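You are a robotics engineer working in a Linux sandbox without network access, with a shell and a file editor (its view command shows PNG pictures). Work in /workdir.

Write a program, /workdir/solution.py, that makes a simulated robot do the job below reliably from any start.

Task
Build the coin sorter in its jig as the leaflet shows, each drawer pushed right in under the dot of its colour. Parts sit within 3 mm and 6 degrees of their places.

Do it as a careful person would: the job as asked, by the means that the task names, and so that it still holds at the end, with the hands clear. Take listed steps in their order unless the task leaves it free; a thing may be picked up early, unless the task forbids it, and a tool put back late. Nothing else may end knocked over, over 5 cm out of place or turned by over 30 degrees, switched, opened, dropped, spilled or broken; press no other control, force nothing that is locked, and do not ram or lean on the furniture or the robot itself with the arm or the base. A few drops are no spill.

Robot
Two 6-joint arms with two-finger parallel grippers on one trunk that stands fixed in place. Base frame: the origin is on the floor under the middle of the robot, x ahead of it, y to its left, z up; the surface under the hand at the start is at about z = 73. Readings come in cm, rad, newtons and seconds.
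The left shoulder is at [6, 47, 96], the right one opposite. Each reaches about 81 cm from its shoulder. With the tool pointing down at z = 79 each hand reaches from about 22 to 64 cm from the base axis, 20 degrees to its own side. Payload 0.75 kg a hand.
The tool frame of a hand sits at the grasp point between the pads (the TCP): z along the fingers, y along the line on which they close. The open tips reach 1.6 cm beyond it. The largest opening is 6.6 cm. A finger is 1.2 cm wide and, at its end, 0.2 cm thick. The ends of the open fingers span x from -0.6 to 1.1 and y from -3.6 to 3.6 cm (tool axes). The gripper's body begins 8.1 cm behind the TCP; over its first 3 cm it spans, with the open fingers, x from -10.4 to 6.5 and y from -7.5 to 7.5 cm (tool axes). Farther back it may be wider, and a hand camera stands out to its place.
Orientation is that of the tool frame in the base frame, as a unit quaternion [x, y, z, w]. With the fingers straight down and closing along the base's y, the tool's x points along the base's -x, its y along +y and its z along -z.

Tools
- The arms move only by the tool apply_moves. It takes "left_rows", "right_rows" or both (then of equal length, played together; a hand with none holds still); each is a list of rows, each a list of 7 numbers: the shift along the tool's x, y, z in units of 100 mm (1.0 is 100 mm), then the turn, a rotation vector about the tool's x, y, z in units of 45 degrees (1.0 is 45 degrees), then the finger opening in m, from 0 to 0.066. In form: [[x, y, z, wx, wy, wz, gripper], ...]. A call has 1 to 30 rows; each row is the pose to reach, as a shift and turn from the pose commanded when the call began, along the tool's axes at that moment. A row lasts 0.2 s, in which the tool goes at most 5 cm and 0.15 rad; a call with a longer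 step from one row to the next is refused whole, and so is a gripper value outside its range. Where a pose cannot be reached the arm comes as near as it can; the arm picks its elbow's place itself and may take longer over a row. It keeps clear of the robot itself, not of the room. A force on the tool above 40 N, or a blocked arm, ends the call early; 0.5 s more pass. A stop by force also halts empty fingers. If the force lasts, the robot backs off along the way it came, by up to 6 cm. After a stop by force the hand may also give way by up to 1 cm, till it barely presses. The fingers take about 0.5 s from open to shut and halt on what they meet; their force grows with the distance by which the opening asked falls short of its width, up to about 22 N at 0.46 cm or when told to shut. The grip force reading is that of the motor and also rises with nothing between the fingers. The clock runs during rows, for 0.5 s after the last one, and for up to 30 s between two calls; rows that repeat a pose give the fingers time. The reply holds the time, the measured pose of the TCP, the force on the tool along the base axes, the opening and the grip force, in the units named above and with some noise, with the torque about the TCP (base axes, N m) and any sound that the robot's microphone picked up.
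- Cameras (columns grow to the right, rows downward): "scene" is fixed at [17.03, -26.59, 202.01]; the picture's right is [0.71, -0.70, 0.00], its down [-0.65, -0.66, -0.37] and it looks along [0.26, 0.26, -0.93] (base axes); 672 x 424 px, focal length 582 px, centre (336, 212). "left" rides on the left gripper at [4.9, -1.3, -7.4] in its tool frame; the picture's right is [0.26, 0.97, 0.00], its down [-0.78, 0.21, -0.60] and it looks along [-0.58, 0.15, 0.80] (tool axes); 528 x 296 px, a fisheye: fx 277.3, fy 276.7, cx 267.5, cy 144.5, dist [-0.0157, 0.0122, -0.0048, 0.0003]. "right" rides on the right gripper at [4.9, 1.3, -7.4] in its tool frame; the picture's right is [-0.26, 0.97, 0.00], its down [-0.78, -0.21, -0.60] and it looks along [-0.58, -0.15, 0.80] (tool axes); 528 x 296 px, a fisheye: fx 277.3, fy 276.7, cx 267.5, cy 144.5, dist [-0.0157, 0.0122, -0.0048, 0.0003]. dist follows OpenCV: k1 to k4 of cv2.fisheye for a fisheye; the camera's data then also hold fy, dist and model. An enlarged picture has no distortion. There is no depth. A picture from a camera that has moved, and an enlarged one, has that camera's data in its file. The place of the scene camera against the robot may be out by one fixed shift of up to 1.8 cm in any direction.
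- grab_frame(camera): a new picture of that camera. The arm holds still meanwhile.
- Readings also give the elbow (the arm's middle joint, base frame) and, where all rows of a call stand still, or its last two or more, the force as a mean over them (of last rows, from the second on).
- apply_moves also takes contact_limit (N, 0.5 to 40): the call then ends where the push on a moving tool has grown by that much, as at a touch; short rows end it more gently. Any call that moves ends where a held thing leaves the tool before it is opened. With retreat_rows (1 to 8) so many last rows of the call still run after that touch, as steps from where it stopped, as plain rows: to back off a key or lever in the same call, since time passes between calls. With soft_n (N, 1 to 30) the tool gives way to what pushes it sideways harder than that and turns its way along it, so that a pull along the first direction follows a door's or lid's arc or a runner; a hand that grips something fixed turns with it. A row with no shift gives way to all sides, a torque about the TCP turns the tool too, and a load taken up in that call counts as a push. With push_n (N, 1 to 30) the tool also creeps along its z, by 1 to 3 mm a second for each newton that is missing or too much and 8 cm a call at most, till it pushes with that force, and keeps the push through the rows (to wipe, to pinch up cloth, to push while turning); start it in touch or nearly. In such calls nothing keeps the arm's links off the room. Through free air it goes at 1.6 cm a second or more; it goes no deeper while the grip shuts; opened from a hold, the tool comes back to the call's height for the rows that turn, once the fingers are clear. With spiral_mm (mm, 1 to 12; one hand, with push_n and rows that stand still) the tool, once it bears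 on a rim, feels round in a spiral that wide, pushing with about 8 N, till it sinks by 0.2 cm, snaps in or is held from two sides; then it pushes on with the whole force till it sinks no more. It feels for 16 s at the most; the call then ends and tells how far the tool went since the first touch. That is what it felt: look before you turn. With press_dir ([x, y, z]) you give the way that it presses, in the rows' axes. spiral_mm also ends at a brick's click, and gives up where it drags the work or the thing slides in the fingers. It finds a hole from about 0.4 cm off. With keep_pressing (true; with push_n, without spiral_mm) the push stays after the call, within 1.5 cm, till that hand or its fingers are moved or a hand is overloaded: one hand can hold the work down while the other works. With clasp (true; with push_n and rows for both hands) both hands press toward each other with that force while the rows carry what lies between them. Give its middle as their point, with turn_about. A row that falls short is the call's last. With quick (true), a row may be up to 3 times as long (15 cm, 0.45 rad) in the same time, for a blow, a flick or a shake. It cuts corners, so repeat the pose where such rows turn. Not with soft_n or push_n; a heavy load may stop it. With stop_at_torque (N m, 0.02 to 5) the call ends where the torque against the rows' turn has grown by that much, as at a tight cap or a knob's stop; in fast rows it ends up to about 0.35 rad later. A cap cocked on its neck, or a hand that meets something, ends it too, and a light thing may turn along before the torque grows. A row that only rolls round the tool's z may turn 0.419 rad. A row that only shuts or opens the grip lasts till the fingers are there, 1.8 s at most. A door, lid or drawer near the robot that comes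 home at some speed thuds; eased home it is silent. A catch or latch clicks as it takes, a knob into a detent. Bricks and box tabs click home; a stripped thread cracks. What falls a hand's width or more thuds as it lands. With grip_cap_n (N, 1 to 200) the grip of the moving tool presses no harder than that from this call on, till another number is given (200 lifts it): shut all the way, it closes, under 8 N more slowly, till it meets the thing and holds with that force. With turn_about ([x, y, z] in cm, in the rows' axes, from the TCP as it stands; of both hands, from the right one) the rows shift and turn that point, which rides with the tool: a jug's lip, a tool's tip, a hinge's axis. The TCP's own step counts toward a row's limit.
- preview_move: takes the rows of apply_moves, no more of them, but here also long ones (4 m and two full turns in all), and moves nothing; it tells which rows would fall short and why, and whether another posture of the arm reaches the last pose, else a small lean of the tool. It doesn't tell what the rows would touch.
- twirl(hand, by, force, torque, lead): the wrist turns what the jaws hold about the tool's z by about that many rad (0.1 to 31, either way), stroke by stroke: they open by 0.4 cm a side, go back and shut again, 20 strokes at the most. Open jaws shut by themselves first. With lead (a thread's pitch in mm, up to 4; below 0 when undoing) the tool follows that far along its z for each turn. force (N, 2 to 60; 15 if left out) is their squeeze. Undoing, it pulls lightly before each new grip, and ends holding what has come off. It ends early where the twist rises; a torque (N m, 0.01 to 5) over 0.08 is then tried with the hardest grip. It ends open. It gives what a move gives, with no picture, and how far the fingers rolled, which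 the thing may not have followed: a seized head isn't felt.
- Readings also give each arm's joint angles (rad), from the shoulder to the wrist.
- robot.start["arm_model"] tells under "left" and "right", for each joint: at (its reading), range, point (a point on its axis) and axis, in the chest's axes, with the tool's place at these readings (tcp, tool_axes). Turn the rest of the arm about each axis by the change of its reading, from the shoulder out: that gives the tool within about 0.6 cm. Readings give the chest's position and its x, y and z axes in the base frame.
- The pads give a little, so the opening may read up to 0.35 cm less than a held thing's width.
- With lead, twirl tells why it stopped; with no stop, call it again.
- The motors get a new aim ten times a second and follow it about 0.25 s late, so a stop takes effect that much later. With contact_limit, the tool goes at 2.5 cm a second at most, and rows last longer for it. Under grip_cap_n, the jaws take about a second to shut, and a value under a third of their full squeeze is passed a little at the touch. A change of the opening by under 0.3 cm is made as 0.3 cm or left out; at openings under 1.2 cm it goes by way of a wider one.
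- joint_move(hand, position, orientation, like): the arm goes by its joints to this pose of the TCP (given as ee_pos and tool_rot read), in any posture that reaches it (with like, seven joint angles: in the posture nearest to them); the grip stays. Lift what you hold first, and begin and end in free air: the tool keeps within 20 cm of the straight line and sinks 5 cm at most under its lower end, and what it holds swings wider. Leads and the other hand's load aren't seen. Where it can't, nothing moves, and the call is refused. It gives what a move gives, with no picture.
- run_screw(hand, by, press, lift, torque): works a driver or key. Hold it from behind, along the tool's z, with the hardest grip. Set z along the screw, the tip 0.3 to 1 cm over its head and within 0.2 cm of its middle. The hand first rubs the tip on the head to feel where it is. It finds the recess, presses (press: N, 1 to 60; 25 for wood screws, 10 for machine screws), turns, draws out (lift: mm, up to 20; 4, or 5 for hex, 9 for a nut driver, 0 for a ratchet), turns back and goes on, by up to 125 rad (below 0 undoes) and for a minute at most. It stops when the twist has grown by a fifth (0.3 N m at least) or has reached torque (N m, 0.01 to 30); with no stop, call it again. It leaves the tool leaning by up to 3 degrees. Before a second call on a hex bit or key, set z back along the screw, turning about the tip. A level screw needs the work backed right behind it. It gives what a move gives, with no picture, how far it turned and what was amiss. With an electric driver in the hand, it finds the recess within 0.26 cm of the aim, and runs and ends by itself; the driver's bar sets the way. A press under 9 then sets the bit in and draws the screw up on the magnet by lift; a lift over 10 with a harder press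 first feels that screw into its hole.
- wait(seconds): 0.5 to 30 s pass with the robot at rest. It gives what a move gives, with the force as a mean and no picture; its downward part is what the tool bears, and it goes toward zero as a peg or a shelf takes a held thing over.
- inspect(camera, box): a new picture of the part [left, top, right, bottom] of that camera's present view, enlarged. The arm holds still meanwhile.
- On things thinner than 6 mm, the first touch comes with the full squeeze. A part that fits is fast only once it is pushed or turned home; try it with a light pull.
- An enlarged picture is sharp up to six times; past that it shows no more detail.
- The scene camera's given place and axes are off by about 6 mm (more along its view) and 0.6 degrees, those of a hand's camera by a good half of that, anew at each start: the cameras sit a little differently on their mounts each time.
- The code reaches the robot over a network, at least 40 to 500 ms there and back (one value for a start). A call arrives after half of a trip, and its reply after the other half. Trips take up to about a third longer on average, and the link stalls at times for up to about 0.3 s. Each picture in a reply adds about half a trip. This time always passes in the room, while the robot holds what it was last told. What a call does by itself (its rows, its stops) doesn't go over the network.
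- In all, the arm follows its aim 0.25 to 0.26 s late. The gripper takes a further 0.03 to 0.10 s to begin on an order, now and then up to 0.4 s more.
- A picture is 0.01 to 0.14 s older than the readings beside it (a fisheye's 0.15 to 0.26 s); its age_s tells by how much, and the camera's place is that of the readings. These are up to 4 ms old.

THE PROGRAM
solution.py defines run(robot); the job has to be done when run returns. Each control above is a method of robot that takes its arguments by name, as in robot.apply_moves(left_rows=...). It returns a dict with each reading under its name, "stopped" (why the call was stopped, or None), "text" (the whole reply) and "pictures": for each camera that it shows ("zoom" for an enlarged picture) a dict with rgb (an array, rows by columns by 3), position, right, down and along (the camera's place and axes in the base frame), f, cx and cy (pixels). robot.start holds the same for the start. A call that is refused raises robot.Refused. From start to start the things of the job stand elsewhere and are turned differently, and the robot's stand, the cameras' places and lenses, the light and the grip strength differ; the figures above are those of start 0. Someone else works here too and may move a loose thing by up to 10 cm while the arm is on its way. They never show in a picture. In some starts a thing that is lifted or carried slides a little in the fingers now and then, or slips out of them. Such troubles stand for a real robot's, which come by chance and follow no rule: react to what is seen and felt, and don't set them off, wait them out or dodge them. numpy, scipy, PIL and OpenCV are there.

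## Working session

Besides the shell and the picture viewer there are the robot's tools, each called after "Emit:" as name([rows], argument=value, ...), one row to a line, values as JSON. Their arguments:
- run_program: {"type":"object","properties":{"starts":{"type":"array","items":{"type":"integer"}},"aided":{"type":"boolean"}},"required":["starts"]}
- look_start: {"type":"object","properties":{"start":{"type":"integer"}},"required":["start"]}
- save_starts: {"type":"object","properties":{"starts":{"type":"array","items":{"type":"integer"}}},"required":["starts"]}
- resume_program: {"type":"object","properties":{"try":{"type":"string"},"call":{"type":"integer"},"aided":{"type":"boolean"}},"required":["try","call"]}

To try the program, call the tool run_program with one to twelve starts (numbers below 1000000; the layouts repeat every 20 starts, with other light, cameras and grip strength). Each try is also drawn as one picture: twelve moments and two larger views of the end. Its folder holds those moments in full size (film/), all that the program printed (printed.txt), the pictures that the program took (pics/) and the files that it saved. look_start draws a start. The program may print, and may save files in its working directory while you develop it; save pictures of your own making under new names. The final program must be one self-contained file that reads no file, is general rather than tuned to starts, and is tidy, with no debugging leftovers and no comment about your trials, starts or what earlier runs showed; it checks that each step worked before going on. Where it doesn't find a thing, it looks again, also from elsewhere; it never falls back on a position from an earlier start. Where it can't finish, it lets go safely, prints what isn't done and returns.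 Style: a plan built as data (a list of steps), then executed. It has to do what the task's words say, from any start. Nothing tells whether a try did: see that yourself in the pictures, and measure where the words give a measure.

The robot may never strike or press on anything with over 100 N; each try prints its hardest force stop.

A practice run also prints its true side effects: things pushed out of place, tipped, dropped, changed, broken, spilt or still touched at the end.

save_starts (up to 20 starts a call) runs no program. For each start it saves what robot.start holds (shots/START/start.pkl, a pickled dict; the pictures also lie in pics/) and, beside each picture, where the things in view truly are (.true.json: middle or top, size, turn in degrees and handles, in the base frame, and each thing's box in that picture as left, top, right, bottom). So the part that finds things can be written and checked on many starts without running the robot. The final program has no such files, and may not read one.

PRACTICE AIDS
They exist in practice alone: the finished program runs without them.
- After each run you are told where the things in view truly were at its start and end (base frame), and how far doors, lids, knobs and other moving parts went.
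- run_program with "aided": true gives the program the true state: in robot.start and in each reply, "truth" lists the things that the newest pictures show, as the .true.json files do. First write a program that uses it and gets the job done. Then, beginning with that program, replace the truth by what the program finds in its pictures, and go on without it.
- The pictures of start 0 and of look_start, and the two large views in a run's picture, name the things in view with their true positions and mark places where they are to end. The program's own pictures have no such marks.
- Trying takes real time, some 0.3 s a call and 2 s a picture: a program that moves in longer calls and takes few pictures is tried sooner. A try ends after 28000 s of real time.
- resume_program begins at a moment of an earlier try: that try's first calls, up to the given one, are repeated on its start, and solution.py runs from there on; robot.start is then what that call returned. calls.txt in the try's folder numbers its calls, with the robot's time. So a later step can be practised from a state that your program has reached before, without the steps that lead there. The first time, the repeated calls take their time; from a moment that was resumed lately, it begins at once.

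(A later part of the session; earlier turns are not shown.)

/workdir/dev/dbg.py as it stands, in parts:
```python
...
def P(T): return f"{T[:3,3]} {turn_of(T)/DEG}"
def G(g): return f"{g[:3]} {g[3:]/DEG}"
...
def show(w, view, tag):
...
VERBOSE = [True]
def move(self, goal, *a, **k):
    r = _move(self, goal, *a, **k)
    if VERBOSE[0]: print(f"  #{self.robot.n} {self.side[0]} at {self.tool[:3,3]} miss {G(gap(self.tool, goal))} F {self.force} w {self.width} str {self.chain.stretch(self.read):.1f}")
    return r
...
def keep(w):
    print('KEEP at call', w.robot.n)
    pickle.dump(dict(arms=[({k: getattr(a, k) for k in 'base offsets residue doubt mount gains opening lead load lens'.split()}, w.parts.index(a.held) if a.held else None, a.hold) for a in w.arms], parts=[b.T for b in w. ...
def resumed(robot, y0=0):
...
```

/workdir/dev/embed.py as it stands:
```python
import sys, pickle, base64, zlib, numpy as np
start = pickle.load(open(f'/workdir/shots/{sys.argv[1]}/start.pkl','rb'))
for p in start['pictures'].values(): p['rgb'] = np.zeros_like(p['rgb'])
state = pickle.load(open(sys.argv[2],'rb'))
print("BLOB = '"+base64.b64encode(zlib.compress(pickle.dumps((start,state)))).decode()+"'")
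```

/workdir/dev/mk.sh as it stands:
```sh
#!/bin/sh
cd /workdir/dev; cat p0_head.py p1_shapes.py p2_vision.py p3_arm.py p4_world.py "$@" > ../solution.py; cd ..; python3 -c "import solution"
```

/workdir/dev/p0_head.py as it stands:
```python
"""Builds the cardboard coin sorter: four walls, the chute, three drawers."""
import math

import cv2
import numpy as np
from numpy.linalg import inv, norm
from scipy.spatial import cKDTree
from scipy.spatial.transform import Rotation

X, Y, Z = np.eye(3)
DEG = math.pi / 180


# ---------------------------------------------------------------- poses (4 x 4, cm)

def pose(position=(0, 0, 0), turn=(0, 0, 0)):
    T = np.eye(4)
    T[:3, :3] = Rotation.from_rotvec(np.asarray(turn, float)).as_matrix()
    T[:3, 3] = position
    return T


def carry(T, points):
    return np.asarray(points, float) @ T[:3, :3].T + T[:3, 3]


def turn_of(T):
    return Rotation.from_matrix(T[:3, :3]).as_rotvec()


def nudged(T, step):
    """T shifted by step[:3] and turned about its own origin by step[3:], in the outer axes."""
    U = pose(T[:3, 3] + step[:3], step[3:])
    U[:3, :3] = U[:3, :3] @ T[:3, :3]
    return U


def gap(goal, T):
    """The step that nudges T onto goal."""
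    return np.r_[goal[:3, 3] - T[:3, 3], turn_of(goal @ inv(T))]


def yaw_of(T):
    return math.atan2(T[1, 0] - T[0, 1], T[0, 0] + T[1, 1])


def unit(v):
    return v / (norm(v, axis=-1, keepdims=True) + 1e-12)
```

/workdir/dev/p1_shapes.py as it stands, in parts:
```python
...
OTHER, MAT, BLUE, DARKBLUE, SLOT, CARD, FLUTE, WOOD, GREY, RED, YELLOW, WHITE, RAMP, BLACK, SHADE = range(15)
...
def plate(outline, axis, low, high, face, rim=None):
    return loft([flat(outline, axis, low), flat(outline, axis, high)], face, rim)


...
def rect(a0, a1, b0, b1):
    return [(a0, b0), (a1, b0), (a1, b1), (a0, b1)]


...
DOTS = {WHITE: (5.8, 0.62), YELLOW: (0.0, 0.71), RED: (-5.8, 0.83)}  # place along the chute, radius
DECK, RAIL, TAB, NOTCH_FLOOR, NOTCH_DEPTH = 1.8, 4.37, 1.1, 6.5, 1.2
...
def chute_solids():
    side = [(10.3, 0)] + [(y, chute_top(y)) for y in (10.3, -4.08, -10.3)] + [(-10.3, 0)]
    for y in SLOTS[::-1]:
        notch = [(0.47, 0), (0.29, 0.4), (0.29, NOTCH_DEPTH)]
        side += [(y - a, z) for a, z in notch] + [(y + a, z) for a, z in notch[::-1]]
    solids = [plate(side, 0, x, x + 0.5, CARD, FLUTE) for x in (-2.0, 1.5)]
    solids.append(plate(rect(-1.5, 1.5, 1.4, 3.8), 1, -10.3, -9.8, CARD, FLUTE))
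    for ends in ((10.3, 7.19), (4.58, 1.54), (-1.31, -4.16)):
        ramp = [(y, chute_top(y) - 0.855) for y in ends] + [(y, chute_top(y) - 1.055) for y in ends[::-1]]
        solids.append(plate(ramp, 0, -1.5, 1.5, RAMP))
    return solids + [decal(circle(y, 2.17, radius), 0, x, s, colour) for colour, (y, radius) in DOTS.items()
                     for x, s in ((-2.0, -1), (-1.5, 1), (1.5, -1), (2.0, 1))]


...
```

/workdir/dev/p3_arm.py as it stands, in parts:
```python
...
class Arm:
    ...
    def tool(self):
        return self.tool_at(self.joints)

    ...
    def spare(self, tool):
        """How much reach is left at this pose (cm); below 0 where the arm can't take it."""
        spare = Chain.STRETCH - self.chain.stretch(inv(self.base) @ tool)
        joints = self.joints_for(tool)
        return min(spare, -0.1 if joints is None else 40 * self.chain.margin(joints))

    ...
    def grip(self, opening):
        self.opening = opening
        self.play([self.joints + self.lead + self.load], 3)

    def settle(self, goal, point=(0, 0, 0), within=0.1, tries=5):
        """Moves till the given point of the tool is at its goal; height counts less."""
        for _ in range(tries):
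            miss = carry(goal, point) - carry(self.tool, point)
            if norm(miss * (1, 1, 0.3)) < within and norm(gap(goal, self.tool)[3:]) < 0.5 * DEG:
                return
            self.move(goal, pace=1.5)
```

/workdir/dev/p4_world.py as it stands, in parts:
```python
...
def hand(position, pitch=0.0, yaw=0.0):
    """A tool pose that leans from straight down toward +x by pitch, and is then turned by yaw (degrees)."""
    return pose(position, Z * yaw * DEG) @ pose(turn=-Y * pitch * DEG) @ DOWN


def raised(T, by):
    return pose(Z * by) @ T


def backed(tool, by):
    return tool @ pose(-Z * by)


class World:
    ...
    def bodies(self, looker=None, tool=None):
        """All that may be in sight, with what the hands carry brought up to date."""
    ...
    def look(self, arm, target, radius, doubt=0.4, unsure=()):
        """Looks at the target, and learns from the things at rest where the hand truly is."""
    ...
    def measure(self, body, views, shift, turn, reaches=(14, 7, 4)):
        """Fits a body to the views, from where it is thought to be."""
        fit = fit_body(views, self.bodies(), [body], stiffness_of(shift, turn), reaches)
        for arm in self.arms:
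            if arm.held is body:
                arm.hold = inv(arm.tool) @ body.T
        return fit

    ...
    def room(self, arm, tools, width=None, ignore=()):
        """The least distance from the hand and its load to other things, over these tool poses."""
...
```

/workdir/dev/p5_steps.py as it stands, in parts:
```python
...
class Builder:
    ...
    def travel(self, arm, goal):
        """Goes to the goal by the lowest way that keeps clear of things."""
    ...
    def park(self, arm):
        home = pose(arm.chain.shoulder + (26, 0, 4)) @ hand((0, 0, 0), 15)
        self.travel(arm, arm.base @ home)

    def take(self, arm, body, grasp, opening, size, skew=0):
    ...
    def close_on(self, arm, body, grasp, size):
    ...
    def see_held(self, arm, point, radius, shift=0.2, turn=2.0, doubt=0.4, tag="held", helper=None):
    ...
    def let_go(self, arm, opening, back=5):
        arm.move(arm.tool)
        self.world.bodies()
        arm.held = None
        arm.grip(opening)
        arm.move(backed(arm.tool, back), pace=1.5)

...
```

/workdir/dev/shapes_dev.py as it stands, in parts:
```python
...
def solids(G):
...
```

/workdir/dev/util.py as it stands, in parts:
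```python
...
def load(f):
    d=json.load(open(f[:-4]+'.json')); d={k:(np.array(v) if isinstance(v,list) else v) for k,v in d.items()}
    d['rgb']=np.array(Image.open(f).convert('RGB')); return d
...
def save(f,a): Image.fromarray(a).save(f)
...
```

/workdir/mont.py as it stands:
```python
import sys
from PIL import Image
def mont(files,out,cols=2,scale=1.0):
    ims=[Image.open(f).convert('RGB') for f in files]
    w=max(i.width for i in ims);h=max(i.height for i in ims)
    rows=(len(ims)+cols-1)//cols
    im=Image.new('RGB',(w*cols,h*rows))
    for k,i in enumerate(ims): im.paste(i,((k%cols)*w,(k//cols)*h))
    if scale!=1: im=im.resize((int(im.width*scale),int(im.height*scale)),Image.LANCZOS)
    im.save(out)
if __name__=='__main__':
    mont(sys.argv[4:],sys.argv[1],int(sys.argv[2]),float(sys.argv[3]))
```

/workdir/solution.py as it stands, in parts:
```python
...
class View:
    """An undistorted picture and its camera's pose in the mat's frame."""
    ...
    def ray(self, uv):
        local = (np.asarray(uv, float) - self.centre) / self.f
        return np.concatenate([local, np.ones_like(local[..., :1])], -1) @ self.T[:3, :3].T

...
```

```bash
cd /workdir/dev; cat > e2.py <<'E'
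def experiment(robot):
    w = resumed(robot); b = Builder(w)
    L, R = w.arms
    chute = w.chute
    grasp = hand((0, 6, 6), 55, -90)
    sk = pose(turn=X*7*DEG)
    askew = max((grasp@sk, grasp@inv(sk)), key=lambda g: L.spare(chute.T@g))
    print('spare', L.spare(chute.T@askew), w.room(L, [chute.T@askew], 6.6, [chute]))
    L.opening = 6.6
    b.travel(L, raised(backed(chute.T@askew, 7), 0))
    view = w.look(L, carry(chute.T, (0, 6, 0)), 25, unsure=[chute])
    fit = w.measure(chute, [view], (.3, .3, .03), (.3, .3, 2))
    print("take", view.fit, view.fit.grid, G(L.residue), fit, P(chute.T)); show(w, view, "take")
    b.close_on(L, chute, askew, 4.0)
    def see(tag, point, helper=None):
        w.bodies(); views = [w.look(a, carry(chute.T, point), 25, unsure=[chute]) for a in (L, helper) if a]
        before = L.hold
        fit = w.measure(chute, views, .3, 4, (40, 20, 10, 5))
        print(tag, [(v.fit, v.fit.grid) for v in views], fit, fit.doubt, 'slid', P(inv(before)@L.hold), 'at', P(chute.T))
        for v in views: show(w, v, tag)
    see('gripped', (0, 10, 1))
    L.move(raised(pose(-X*2)@L.tool, 3), pace=1)
    see('lifted', (0, 10, 1))
    seat = w.plinth.T@pose((0, 0, 6))
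    b.travel(L, raised(seat, 4.5)@inv(L.hold))
    R.opening = 6.6
    b.travel(R, hand((-11, -4, 11), 60))
    see('above', (0, 3, -2), R)
    L.settle(raised(seat, 3.4)@inv(L.hold), carry(L.hold, (0, 0, 0)))
    see('above', (0, 3, -2), R)
    keep(w)
    def tell(tag): print("     ", tag, P(inv(seat)@L.tool@L.hold), L.force)
    L.settle(raised(seat, 3.0)@inv(L.hold), carry(L.hold, (0, 0, 0))); tell('hover')
    for h in (2.2, 1.4, .6, 0):
        L.move(raised(seat, h)@inv(L.hold), push=(0, 0, -2), rows=3); tell('down')
    see('down', (0, 3, -2), R)
    keep(w)
E
./mk.sh p5_steps.py dbg.py blob.py e2.py
```

```text
(no output)
```

Emit:
resume_program(try="runs/011_start0", call=143)

```text
start 0: the program ran to its end; ended at 311 s after 27 calls; force stops 0; side effects: sorter chute is still touched; picture: runs/012_start0/film.png
truly, at the start (base frame, cm): sorter wall middle [52.0, 16.0, 78.9], turned -90.0 degrees; sorter wall middle [52.0, 20.2, 78.9], turned -90.0 degrees; sorter wall middle [52.0, 24.4, 78.9], turned -90.0 degrees; sorter wall middle [52.0, 28.6, 78.9], turned -90.0 degrees; coin chute middle [65.0, 18.5, 79.8], turned -90.0 degrees; white coin drawer middle [45.9, -26.5, 76.8], turned -90.0 degrees; yellow coin drawer middle [58.9, -22.0, 76.8], turned -90.0 degrees; red coin drawer middle [45.9, -17.5, 76.8], turned -90.0 degrees; sorter plinth middle [53.0, 0.0, 76.5], turned -90.0 degrees; sorter board middle [54.0, 0.0, 74.7], turned -90.0 degrees
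truly, at the end (base frame, cm): sorter wall middle [52.9, -8.6, 79.6], turned 90.0 degrees; sorter wall middle [52.9, -2.8, 79.6], turned 90.0 degrees; sorter wall middle [52.9, 3.0, 79.6], turned -90.0 degrees; sorter wall middle [52.9, 8.8, 79.6], turned -90.0 degrees; coin chute middle [52.8, 0.1, 85.8], turned -90.0 degrees; white coin drawer middle [45.9, -26.5, 76.8], turned -90.0 degrees; yellow coin drawer middle [58.9, -22.0, 76.8], turned -90.0 degrees; red coin drawer middle [45.9, -17.5, 76.8], turned -90.0 degrees; sorter plinth middle [53.0, 0.1, 76.5], turned -90.0 degrees; sorter board middle [54.0, 0.0, 74.7], turned -90.0 degrees; sorter leaflet middle [81.4, 11.8, 86.3], turned -89.0 degrees
w 3.94 str 55.0
lifted [(333 points, 79%, 155 points, 88%)] 127 points, 38% [0.02 0.02 0.03 0.   0.   0.  ] slid [0.03 0.01 0.01] [ 0.08 -0.04  0.12] at [ 9.61 18.41  2.41] [ 0.41 -1.02  1.72]
  [v3] lifted
above [(356 points, 80%, 146 points, 97%), (804 points, 75%, 199 points, 95%)] 242 points, 58% [0.02 0.02 0.02 0.   0.   0.  ] slid [-0.01 -0.03  0.22] [-0.67 -0.06  0.53] at [-0.88  0.05 10.67] [ 0.12 -0.35  0.23]
  [v4] above
  [v5] above
  #13 l at [-1.11  5.97 15.73] miss [-0.04 -0.1   0.5 ] [-0.44 -0.37  0.22] F [ 1.6 -1.   2.7] w 3.94 str 51.4
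  #14 l at [-1.21  5.93 14.98] miss [-0.15 -0.15 -0.25] [ 0.    0.21 -0.43] F [-9.8  4.1  0.5] w 3.94 str 51.6
  #15 l at [-1.04  6.19 14.79] miss [ 0.02  0.12 -0.44] [0.26 0.45 0.19] F [ 6.5 -3.  -2.7] w 3.94 str 51.5
  #16 l at [-0.93  6.16 15.15] miss [ 0.13  0.08 -0.08] [ 0.25 -0.1  -0.17] F [ 0.1 -0.3 -4.2] w 3.94 str 51.7
  #17 l at [-0.96  6.04 15.46] miss [ 0.11 -0.03  0.24] [-0.04 -0.18 -0.14] F [ 6.3 -4.1 -3. ] w 3.94 str 51.7
above [(346 points, 79%, 142 points, 95%), (806 points, 75%, 207 points, 93%)] 218 points, 59% [0.02 0.02 0.01 0.   0.   0.  ] slid [ 0.03  0.01 -0.04] [0.39 0.22 0.23] at [-0.88 -0.    9.59] [ 0.37 -0.01  0.09]
  [v6] above
  [v7] above
KEEP at call 19
  #20 l at [-1.16  5.98 15.24] miss [-0.07 -0.13  0.41] [-0.55 -0.46  0.28] F [-0.3  0.   1.9] w 3.94 str 51.3
  #21 l at [-1.08  6.15 14.71] miss [ 0.01  0.05 -0.12] [0.19 0.39 0.15] F [-8.2  4.   0.9] w 3.94 str 51.5
      hover [-0.01  0.07  2.86] [0.19 0.39 0.15] [-8.2  4.   0.9]
  #22 l at [-1.17  6.15 13.73] miss [-0.08  0.05 -0.3 ] [ 0.26  0.2  -0.21] F [ 1.9 -1.2  2.5] w 3.94 str 51.4
      down [-0.13  0.08  1.87] [ 0.26  0.2  -0.21] [ 1.9 -1.2  2.5]
  #23 l at [-1.27  6.21 12.69] miss [-0.18  0.11 -0.54] [ 0.45  0.45 -0.42] F [0.  0.3 2.4] w 3.94 str 51.3
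      down [-0.27  0.16  0.81] [ 0.45  0.45 -0.42] [0.  0.3 2.4]
  #24 l at [-1.31  6.24 12.02] miss [-0.22  0.14 -0.41] [ 0.46  0.45 -0.41] F [-3.4  2.4  4.3] w 3.91 str 51.2
      down [-0.31  0.19  0.14] [ 0.46  0.45 -0.41] [-3.4  2.4  4.3]
  #25 l at [-1.18  6.06 11.91] miss [-0.09 -0.04  0.08] [-0.18  0.16 -0.11] F [-2.7  1.3  4.1] w 3.91 str 51.2
      down [-0.11 -0.06  0.1 ] [-0.18  0.16 -0.11] [-2.7  1.3  4.1]
down [(357 points, 84%, 124 points, 84%), (694 points, 75%, 214 points, 91%)] 140 points, 48% [0.04 0.01 0.02 0.   0.01 0.01] slid [-0.    0.08 -0.04] [ 0.34 -0.03  0.3 ] at [-1.1   0.05  6.05] [0.2  0.26 0.13]
  [v8] down
  [v9] down
KEEP at call 27
```

```bash
cd /workdir; grep -v "^  \[v\|^  #" runs/012_start0/printed.txt | cut -c1-200 | head -6; python3 mont.py /tmp/m.png 3 1.0 runs/012_start0/v00{1,2,3,6,7,9}.jpg
```

```text
spare 3.0102193871486165 1.073621465565349
take 392 points, 80% 120 points, 81% [-0.1   0.04  0.01] [-0.19  0.22 -0.04] 81 points, 45% [10.98 18.46 -0.02] [-0.2   0.1   0.04]
grip 3.94 [-0.    0.21  0.09] [-0.41  0.08  0.28]
gripped [(252 points, 81%, 115 points, 76%)] 130 points, 39% [0.02 0.02 0.03 0.   0.   0.  ] slid [ 0.57 -0.09 -0.1 ] [ 0.64 -1.27  0.89] at [11.67 18.46 -0.09] [ 0.52 -1.41  1.07]
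lifted [(333 points, 79%, 155 points, 88%)] 127 points, 38% [0.02 0.02 0.03 0.   0.   0.  ] slid [0.03 0.01 0.01] [ 0.08 -0.04  0.12] at [ 9.61 18.41  2.41] [ 0.41 -1.02  1.72]
above [(356 points, 80%, 146 points, 97%), (804 points, 75%, 199 points, 95%)] 242 points, 58% [0.02 0.02 0.02 0.   0.   0.  ] slid [-0.01 -0.03  0.22] [-0.67 -0.06  0.53] at [-0.88  0.05 10.67] [ 0.1
```

View /tmp/m.png

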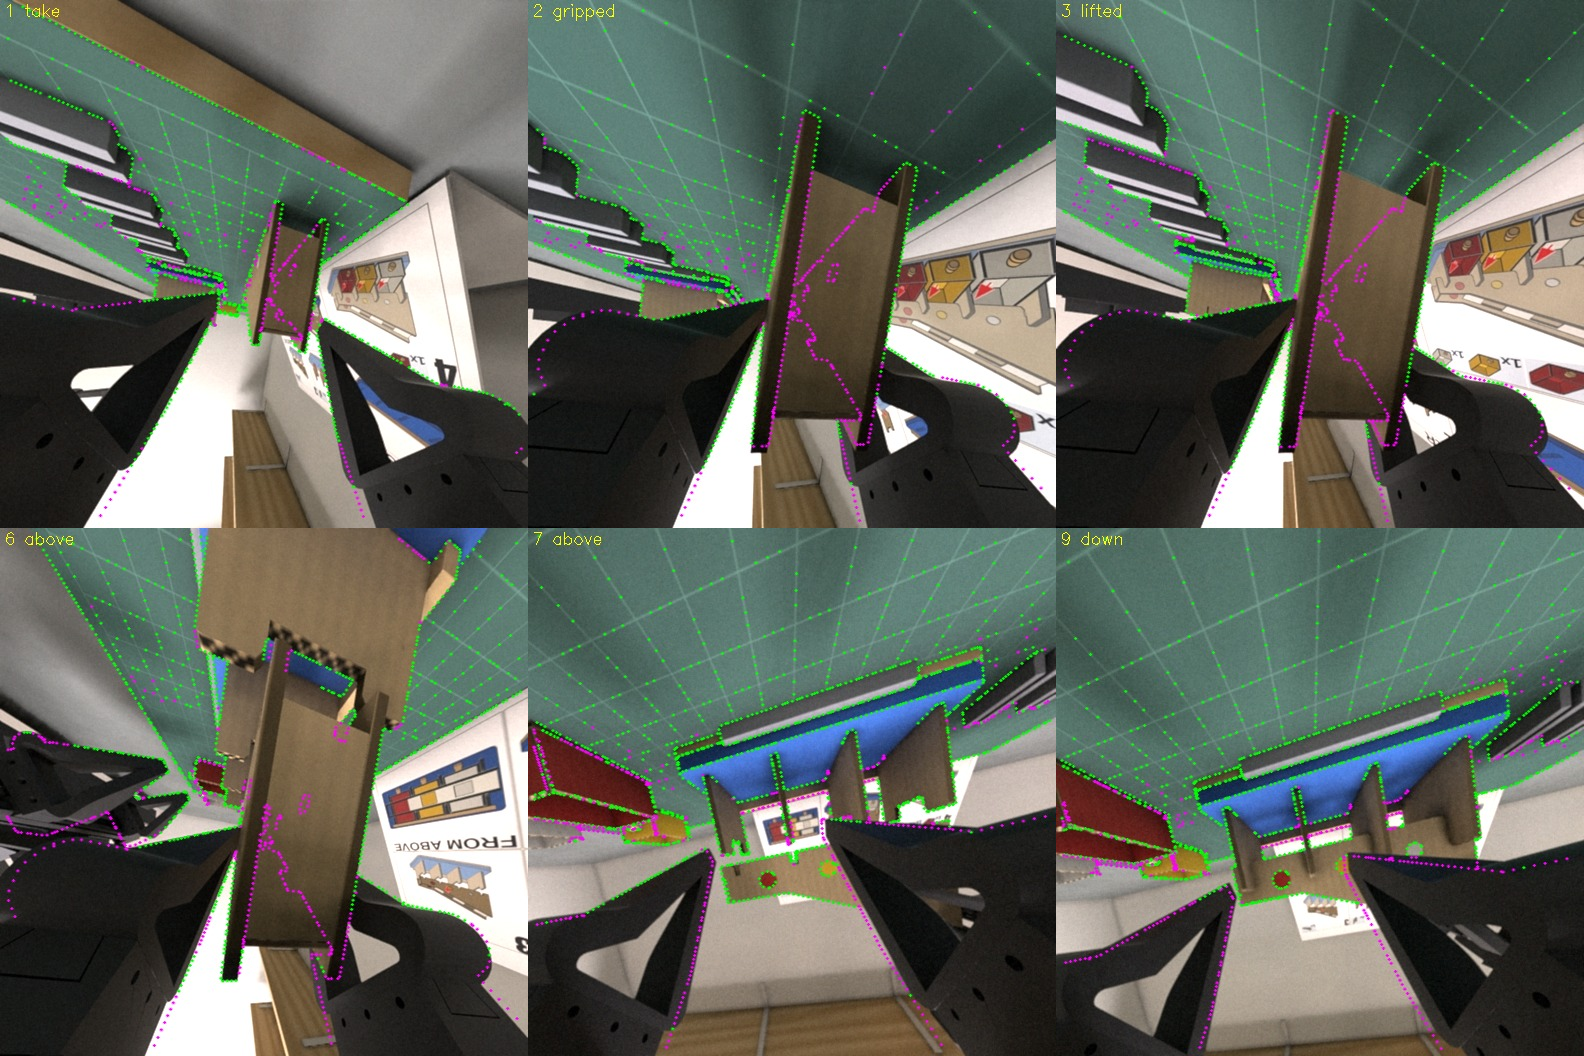

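```bash
cd /workdir; head -3 runs/012_start0/calls.txt; tail -2 runs/012_start0/calls.txt; cd dev; python3 - <<'E'
import sys; sys.path.insert(0,'/workdir')
from solution import *
d=pickle.load(open('/workdir/runs/012_start0/v002.pkl','rb'))
v=View(d,d['T'],d['gains']); T=dict(d['bodies'])['chute']
for uv in ((305,186),(330,196),(290,415),(320,417)):
    o=carry(inv(T),v.T[:3,3]); r=T[:3,:3].T@v.ray(np.array(uv,float))
    print(uv,[o+r*(y-o[1])/r[1] for y in (10.3,9.8)])
E
python3 - <<'E'
from PIL import Image
import pickle
d=pickle.load(open('/workdir/runs/012_start0/v003.pkl','rb'))
import numpy as np
Image.fromarray(np.clip(d['rgb']*2.0,0,255).astype('uint8')).crop((180,80,440,480)).resize((650,1000)).save('/tmp/m.png')
E
```

```text
1 2.1 s apply_moves
2 4.6 s apply_moves
3 4.8 s inspect
169 310.0 s inspect
170 310.9 s inspect
(305, 186) [array([-0.82, 10.3 ,  1.62]), array([-0.66,  9.8 ,  1.13])]
(330, 196) [array([ 0.03, 10.3 ,  1.61]), array([0.28, 9.8 , 1.12])]
(290, 415) [array([-0.08, 10.3 ,  8.55]), array([0.16, 9.8 , 8.82])]
(320, 417) [array([ 1.02, 10.3 ,  8.58]), array([1.38, 9.8 , 8.86])]
```

View /tmp/m.png

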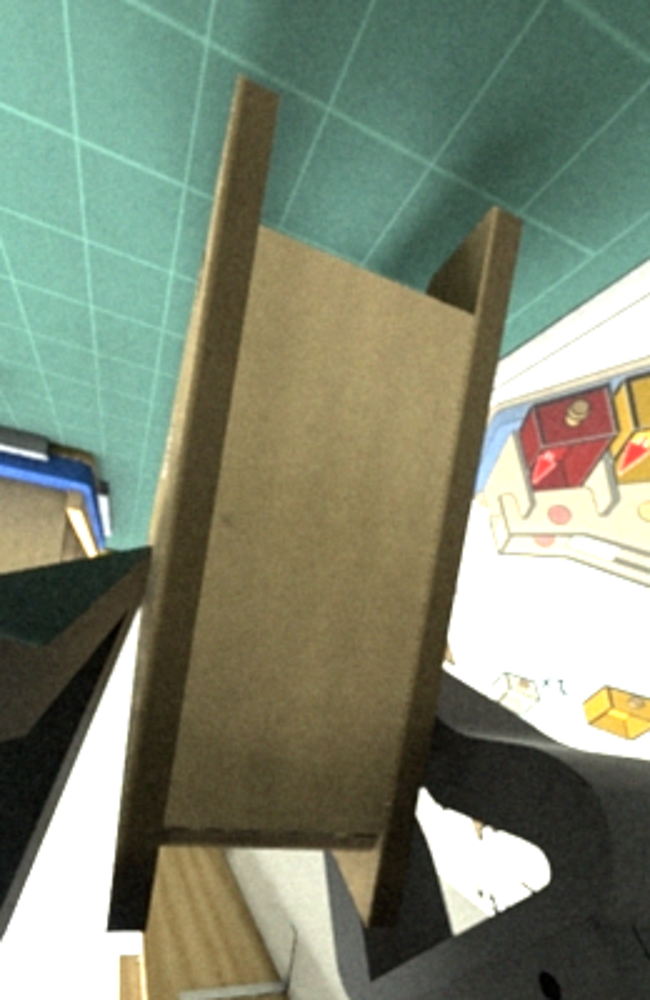

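```bash
cd /workdir/dev; python3 - <<'E'
s=open('p1_shapes.py').read()
s=s.replace("""    solids.append(plate(rect(-1.5, 1.5, 1.4, 3.8), 1, -10.3, -9.8, CARD, FLUTE))
    for ends in ((10.3, 7.19),""","""    solids.append(plate(rect(-1.5, 1.5, 1.4, 3.8), 1, -10.3, -9.8, CARD, FLUTE))
    solids.append(plate(rect(-1.5, 1.5, 1.6, 8.57), 1, 9.8, 10.3, CARD, FLUTE))
    for ends in ((10.0, 7.19),""")
open('p1_shapes.py','w').write(s)
E
python3 embed.py 0 ../runs/012_start0/state27.pkl > blob.py
cat > e3.py <<'E'
def experiment(robot):
    w = resumed(robot); b = Builder(w)
    L, R = w.arms
    VERBOSE[0] = False
    b.let_go(L, 6.6, 7)
    w.chute.T = w.plinth.T@pose((0, 0, 6))
    b.park(L)
    for colour, pitch in ((RED, 45), (YELLOW, 42), (WHITE, 50)):
        d = w.drawers[colour]
        b.take(R, d, hand((-2.6, 0, 2.3), pitch), 6.6, 5.1)
        R.move(raised(R.tool, 3), pace=1)
        bay = w.plinth.T@pose((0, DOTS[colour][0], DECK))
        s = 1
        def at(ahead, across, height, yaw, dip=3):
            return bay@pose((ahead, s*across, height), Z*s*yaw*DEG)@pose(turn=Y*dip*DEG)@pose((-4, 0, 0))@inv(R.hold)
        def tell(tag): print("     ", tag, P(inv(bay)@R.tool@R.hold@pose((4, 0, 0))), R.force)
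        b.travel(R, at(-7.5, 0, 1.0, 8))
        b.see_held(R, (0, 0, 2), 20)
        R.settle(at(-5.3, .3, .6, 8), carry(R.hold, (4, 0, 0))); tell('hover')
        b.see_held(R, (0, 0, 2), 20)
        R.move(at(-4.1, .3, .5, 8), push=(2, 0, 0), rows=3); tell('touch')
        R.move(at(-3.8, -.1, .5, 8), push=(2, -s*2, 0), rows=6); tell('swept')
        R.move(at(-3.0, 0, .3, 2), push=(1, 0, 0), rows=5); tell('turned')
        R.move(at(-2.5, 0, .1, 0), rows=3); tell('lowered')
        R.move(at(0, 0, .05, 0), push=(2, 0, 0), pace=.5); tell('in')
        b.see_held(R, (0, 0, 2), 20); tell('SEEN')
        b.let_go(R, 6.6, 4)
        view = w.look(R, carry(d.T, (-4, 0, 2)), 12, unsure=[d])
        d.T = bay@pose(((inv(bay)@d.T)[0, 3], 0, 0))
        fit = w.measure(d, [view], (.4, .1, .1), 1); print('released', fit, P(inv(bay)@d.T)); show(w, view, 'released')
        R.grip(2.6)
        def tips(x): return bay@hand((x, 0, 1.9), pitch, 4)@pose(-Z*1.5)
        front = (inv(bay)@d.T)[0, 3]-4
        R.settle(tips(front-1.8), (0, 0, 1.5))
        R.move(tips(RAIL-8-.4), pace=.6); print(P(inv(bay)@R.tool@pose(Z*1.5)), R.force)
        R.move(tips(RAIL-8-.4), push=(6, 0, 0), rows=4); print(P(inv(bay)@R.tool@pose(Z*1.5)), R.force)
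        R.move(tips(RAIL-8-5), pace=1.2)
        d.T = bay@pose((RAIL-4, 0, 0))
        view = w.look(R, carry(d.T, (-4, 0, 2)), 12, unsure=[d])
        fit = w.measure(d, [view], (.4, .1, .1), 1); print('home', fit, P(inv(bay)@d.T)); show(w, view, 'home')
    b.park(R)
E
./mk.sh p5_steps.py dbg.py blob.py e3.py
```

```text
(no output)
```

Emit:
resume_program(try="runs/012_start0", call=170)

```text
start 0: the program ran to its end; ended at 430 s after 71 calls; force stops 0; side effects: sorter white is still touched; picture: runs/013_start0/film.png
truly, at the start (base frame, cm): sorter wall middle [52.0, 16.0, 78.9], turned -90.0 degrees; sorter wall middle [52.0, 20.2, 78.9], turned -90.0 degrees; sorter wall middle [52.0, 24.4, 78.9], turned -90.0 degrees; sorter wall middle [52.0, 28.6, 78.9], turned -90.0 degrees; coin chute middle [65.0, 18.5, 79.8], turned -90.0 degrees; white coin drawer middle [45.9, -26.5, 76.8], turned -90.0 degrees; yellow coin drawer middle [58.9, -22.0, 76.8], turned -90.0 degrees; red coin drawer middle [45.9, -17.5, 76.8], turned -90.0 degrees; sorter plinth middle [53.0, 0.0, 76.5], turned -90.0 degrees; sorter board middle [54.0, 0.0, 74.7], turned -90.0 degrees
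truly, at the end (base frame, cm): sorter wall middle [53.1, -8.7, 79.6], turned 90.0 degrees; sorter wall middle [53.0, -2.9, 79.6], turned 91.0 degrees; sorter wall middle [53.0, 2.9, 79.6], turned -90.0 degrees; sorter wall middle [52.9, 8.7, 79.6], turned -90.0 degrees; coin chute middle [53.0, 0.0, 85.8], turned -89.0 degrees; white coin drawer middle [45.9, -26.7, 76.8], turned -90.0 degrees; yellow coin drawer middle [52.7, 0.2, 78.6], turned -90.0 degrees; red coin drawer middle [52.7, -5.9, 78.6], turned -89.0 degrees; sorter plinth middle [53.0, 0.0, 76.5], turned -90.0 degrees; sorter board middle [54.0, 0.0, 74.7], turned -90.0 degrees
[ -4.6  135.19   1.89] [-5.5 -6.3  3.5]
[-3.68  0.11  2.29] [ -4.16 134.44   2.46] [-3.   3.  -1.8]
home 102 points, 83% [0.26 0.06 0.48] [-0.1   4.96 -0.62]
  [v6] home
take yellow 282 points, 86% 304 points, 93% [-0.03  0.01  0.04] [ 0.1   0.07 -0.06] 227 points, 72% [  5.51 -21.98   0.01] [-0.13 -0.02  0.23]
  [v7] take
grip 4.78 [-0.12  0.08 -0.03] [-0.13 -0.19 -0.05]
held [(336 points, 79%, 152 points, 60%)] [ 0.    0.03 -0.02] [-0.04  0.18  0.16] 196 points, 81% slid [ 0.33 -0.07  0.03] [-0.01 -0.9  -0.5 ] at [-12.08  -0.73   3.51] [-0.42  1.54  7.74]
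  [v8] held
      hover [-5.21  0.31  0.6 ] [-0.42  2.95  8.07] [ 3.7  7.3 -2.3]
held [(348 points, 80%, 195 points, 63%)] [ 0.01 -0.01 -0.03] [0.04 0.06 0.  ] 198 points, 80% slid [-0.03  0.07  0.01] [0.26 0.03 0.25] at [-10.19  -0.24   2.6 ] [-0.08  2.89  8.16]
  [v9] held
      touch [-3.99  0.01  0.41] [-0.22  2.95  7.73] [-5.3 -9.   1.7]
      swept [-3.89 -0.33  0.11] [-0.85  3.1   8.11] [ 2.3  6.3 -3.4]
      turned [-3.04 -0.15  0.13] [-0.16  3.03  2.01] [-3.3 -8.3  2.3]
      lowered [-2.64  0.03 -0.04] [0.03 3.09 0.2 ] [ -5.1 -10.9   3.1]
      in [ 0.16 -0.23  0.13] [ 0.01  2.72 -0.1 ] [ -5.8 -10.5   2.6]
held [(378 points, 81%, 223 points, 85%)] [-0.02 -0.04 -0.07] [0.11 0.18 0.  ] 179 points, 76% slid [ 0.03 -0.03 -0.06] [-0.04  0.28 -0.22] at [-4.87 -0.3   1.99] [ 0.03  3.13 -0.33]
  [v10] held
      SEEN [ 0.13 -0.32 -0.03] [ 0.03  3.13 -0.33] [ -5.8 -10.5   2.6]
released 207 points, 79% [-3.98 -0.14 -0.1 ] [ 0.43 -0.02  1.96]
  [v11] released
[-4.01  0.15  2.39] [ -4.78 137.49   2.2 ] [-6.1 -9.1  3. ]
[-3.81  0.21  2.23] [ -4.48 137.69   2.34] [ -9.  -10.8   2.6]
home 121 points, 78% [ 0.41  0.03 -0.04] [-0.18  0.61 -0.69]
  [v12] home
take white 245 points, 96% 219 points, 76% [-0.    0.04  0.06] [ 0.   -0.05 -0.01] 240 points, 73% [ -7.45 -26.49   0.03] [-0.02 -0.21  0.51]
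  [v13] take
grip 4.68 [-0.15 -0.08  0.02] [0.14 0.07 0.21]
Traceback (most recent call last):
  File "solution.py", line 1026, in run
    try: experiment(spy)
         ~~~~~~~~~~^^^^^
  File "solution.py", line 1051, in experiment
    b.take(R, d, hand((-2.6, 0, 2.3), pitch), 6.6, 5.1)
    ~~~~~~^^^^^^^^^^^^^^^^^^^^^^^^^^^^^^^^^^^^^^^^^^^^^
  File "solution.py", line 872, in take
    self.close_on(arm, body, askew, size)
    ~~~~~~~~~~~~~^^^^^^^^^^^^^^^^^^^^^^^^
  File "solution.py", line 883, in close_on
    raise Trouble(f"the {body.name} is not in the fingers")
<run_path>.Trouble: the white is not in the fingers
```

```bash
cd /workdir; grep -v "^  \[v\|^  #" runs/013_start0/printed.txt | cut -c1-200 | head -16; python3 mont.py /tmp/m.png 3 1.0 runs/013_start0/v0{01,03,04,06,09,12}.jpg
```

```text
take red 641 points, 76% 208 points, 90% [ 0.03  0.03 -0.03] [ 0.17 -0.01 -0.07] 270 points, 84% [ -7.48 -17.48  -0.02] [0.04 0.25 0.24]
grip 4.75 [-0.1   0.24 -0.02] [-0.33 -0.12  0.23]
held [(403 points, 71%, 154 points, 64%)] [0.01 0.01 0.02] [ 0.1   0.2  -0.02] 180 points, 76% slid [0.53 0.2  0.02] [ 0.13 -1.35  0.85] at [-11.61  -6.16   3.28] [0.22 1.34 8.42]
      hover [-5.25  0.28  0.43] [-0.19  3.28  8.11] [ 0.1 -0.4 -2.3]
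held [(379 points, 72%, 181 points, 69%)] [-0.05 -0.03 -0.09] [-0.01  0.3   0.04] 161 points, 70% slid [0.03 0.03 0.09] [ 0.08 -0.11  0.1 ] at [-10.25  -6.1    2.41] [-0.22  3.32  8.28]
      touch [-3.85  0.18  0.8 ] [0.35 2.77 7.64] [-3.4 -6.4  2.6]
      swept [-3.6  -0.21  0.56] [-0.29  2.78  8.01] [0.1 3.5 2.3]
      turned [-2.71 -0.04  0.5 ] [0.18 2.68 2.19] [-3.4 -7.2  2.1]
      lowered [-2.35  0.01  0.19] [ 0.41  3.05 -0.24] [-4.4 -8.   2. ]
      in [0.19 0.02 0.25] [ 0.02  2.71 -0.16] [-6.  -6.9  3. ]
held [(384 points, 75%, 199 points, 81%)] [-0.01 -0.01 -0.02] [ 0.18 -0.01  0.08] 156 points, 76% slid [-0.05  0.01 -0.05] [ 0.63 -0.12 -0.04] at [-4.8  -5.74  2.27] [ 0.86  2.27 -0.17]
      SEEN [0.2  0.05 0.32] [ 0.86  2.27 -0.17] [-6.  -6.9  3. ]
released 197 points, 82% [-3.87  0.07 -0.15] [ 0.25 -0.55 -0.86]
[-4.07  0.02  1.95] [ -4.6  135.19   1.89] [-5.5 -6.3  3.5]
[-3.68  0.11  2.29] [ -4.16 134.44   2.46] [-3.   3.  -1.8]
home 102 points, 83% [0.26 0.06 0.48] [-0.1   4.96 -0.62]
```

View /tmp/m.png

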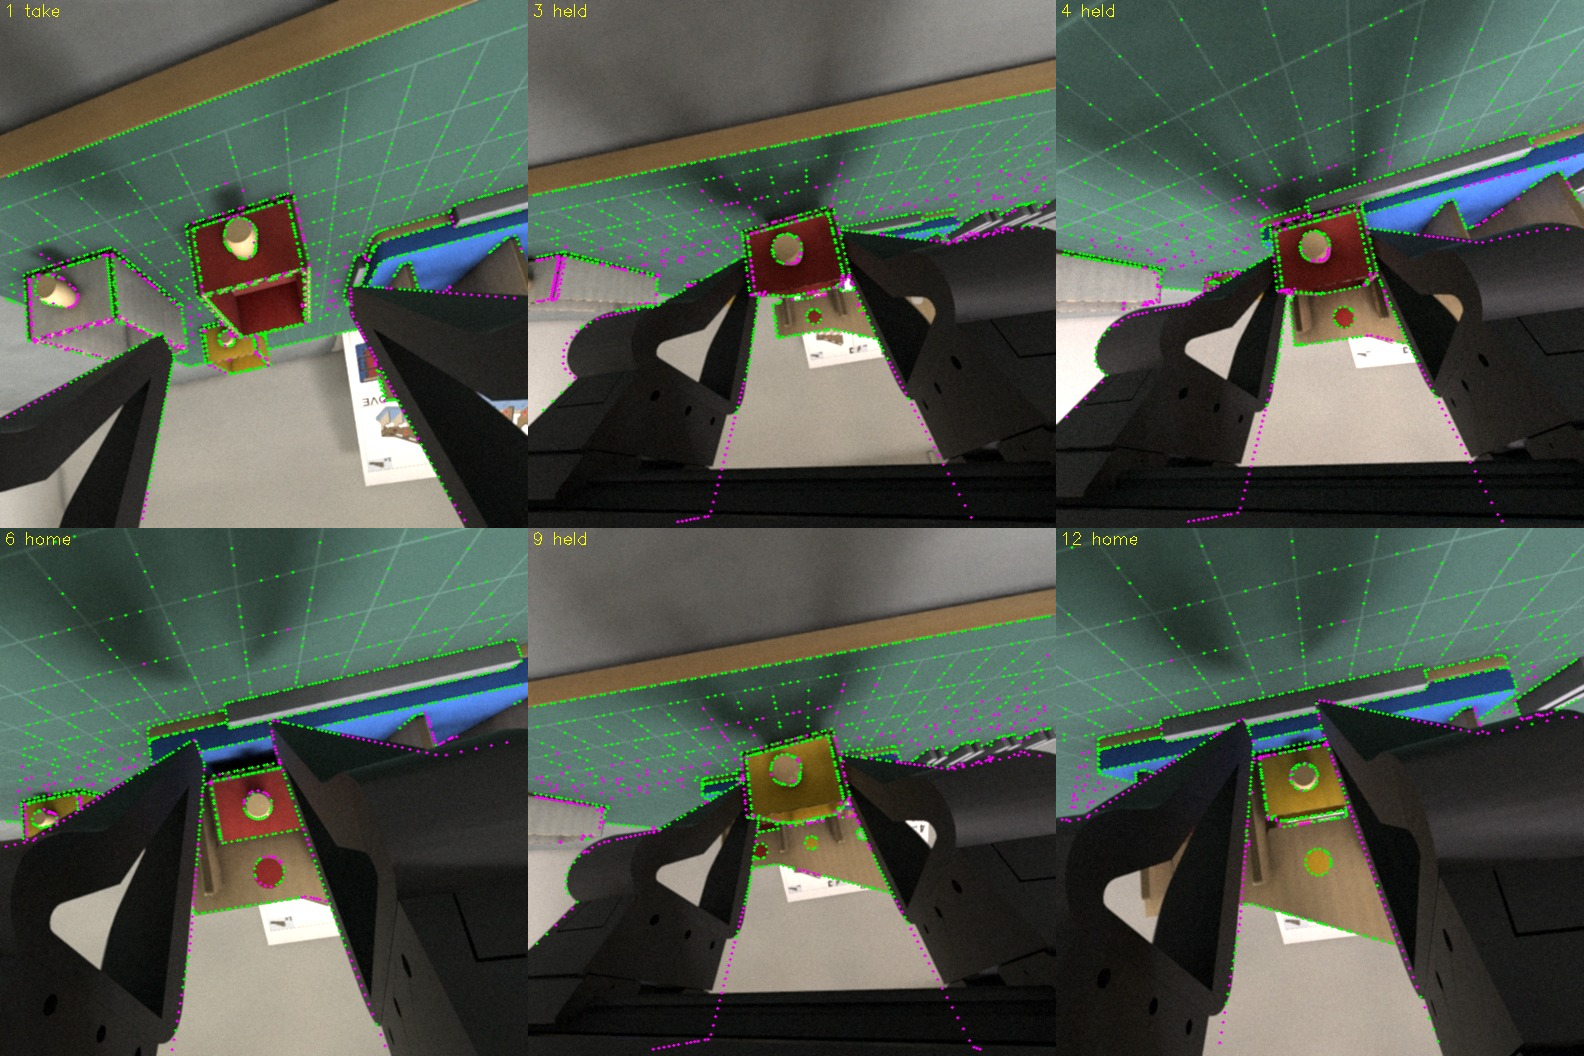

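```bash
cd /workdir; python3 - <<'E'
import pickle, numpy as np
np.set_printoptions(precision=1,suppress=True)
for k in range(20):
    s=pickle.load(open(f'shots/{k}/start.pkl','rb')); p=s['pictures']['scene']
    print(k,np.array(p['position']),round(p['f']),p['rgb'].shape[:2],np.array(s['left_ee_pos']),np.array(s['right_ee_pos']),np.array(s['chest position']))
E
python3 mont.py /tmp/m.png 4 0.62 $(for k in $(seq 0 19); do echo shots/$k/pics/*scene.png; done)
```

```text
0 [ 17.  -26.6 202. ] 582 (424, 672) [ 40.6  25.1 100.3] [ 34.  -10.1 100. ] [ 0. -0. 96.]
1 [ 32.7 -58.4 140.5] 466 (424, 672) [ 37.3  18.9 100.9] [ 33.1 -12.4 103.2] [-0.  0. 96.]
2 [ 25.6 -13.5 167.6] 490 (424, 672) [ 36.   21.5 106.1] [ 34.3  -8.7 101.2] [-0.  0. 96.]
3 [ 24.2  -1.8 187.6] 582 (424, 672) [31.2 72.9 95.3] [ 28.   -7.7 107.1] [-0.  0. 96.]
4 [ 29.7  -2.  168. ] 582 (424, 672) [ 30.2  18.6 108.6] [34.1 -9.4 99.5] [ 0. -0. 96.]
5 [  1.3  44.5 181.3] 582 (424, 672) [ 32.8  13.7 102.1] [ 40.3 -11.   96.5] [ 0.  0. 96.]
6 [ 34.5  -4.9 168.7] 480 (424, 672) [35.8 21.5 98.6] [34.9 -5.8 99.8] [-0.  0. 96.]
7 [ 19.6  -8.1 163.8] 582 (424, 672) [ 31.2  16.7 108. ] [ 33.2 -12.2 101.6] [ 0.  0. 96.]
8 [ 28.9 -17.3 168.2] 479 (424, 672) [ 34.1  24.2 102. ] [ 33.7 -10.9 100.8] [-0.  0. 96.]
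9 [ 33.5  -5.5 169.1] 485 (424, 672) [ 30.4  18.2 107.4] [ 28.6  -5.  105.7] [ 0. -0. 96.]
10 [ 31.4  64.5 131.5] 519 (424, 672) [ 35.   22.8 106. ] [34.7 -6.8 99. ] [-0.  0. 96.]
11 [ 31.2  -5.5 170.2] 582 (424, 672) [ 29.9  19.  109.4] [ 33.5 -11.6 100.2] [ 0.  0. 96.]
12 [ 31.2 -23.2 164.6] 451 (424, 672) [ 36.5  20.4 103.5] [ 28.3  -6.2 104.3] [ 0. -0. 96.]
13 [ 34.5 -11.8 169. ] 466 (424, 672) [ 31.3  16.8 109.4] [ 33.8 -10.6 102.2] [ 0. -0. 96.]
14 [ 26.3 -17.1 165. ] 471 (424, 672) [ 34.4  23.9 103.6] [ 27.5  -9.2 106.5] [ 0. -0. 96.]
15 [ 19.8  27.4 189.8] 582 (424, 672) [ 33.6  70.8 104.4] [ 36.8 -19.8 103.8] [ 0. -0. 96.]
16 [ 16.9  93.1 147. ] 582 (424, 672) [36.8 19.9 99.5] [ 33.8 -10.7 102.4] [-0. -0. 96.]
17 [ 26.7 -16.  165.2] 469 (424, 672) [ 41.2  24.7 100.1] [ 33.5 -11.5 101.3] [-0. -0. 96.]
18 [ 29.4 -11.8 166.8] 488 (424, 672) [ 30.6  17.9 108.2] [ 33.3 -12.2 104.8] [-0. -0. 96.]
19 [ 22.5 -12.5 164.5] 500 (424, 672) [ 35.4  22.4 102.2] [ 34.5  -7.7 103.7] [ 0.  0. 96.]
```

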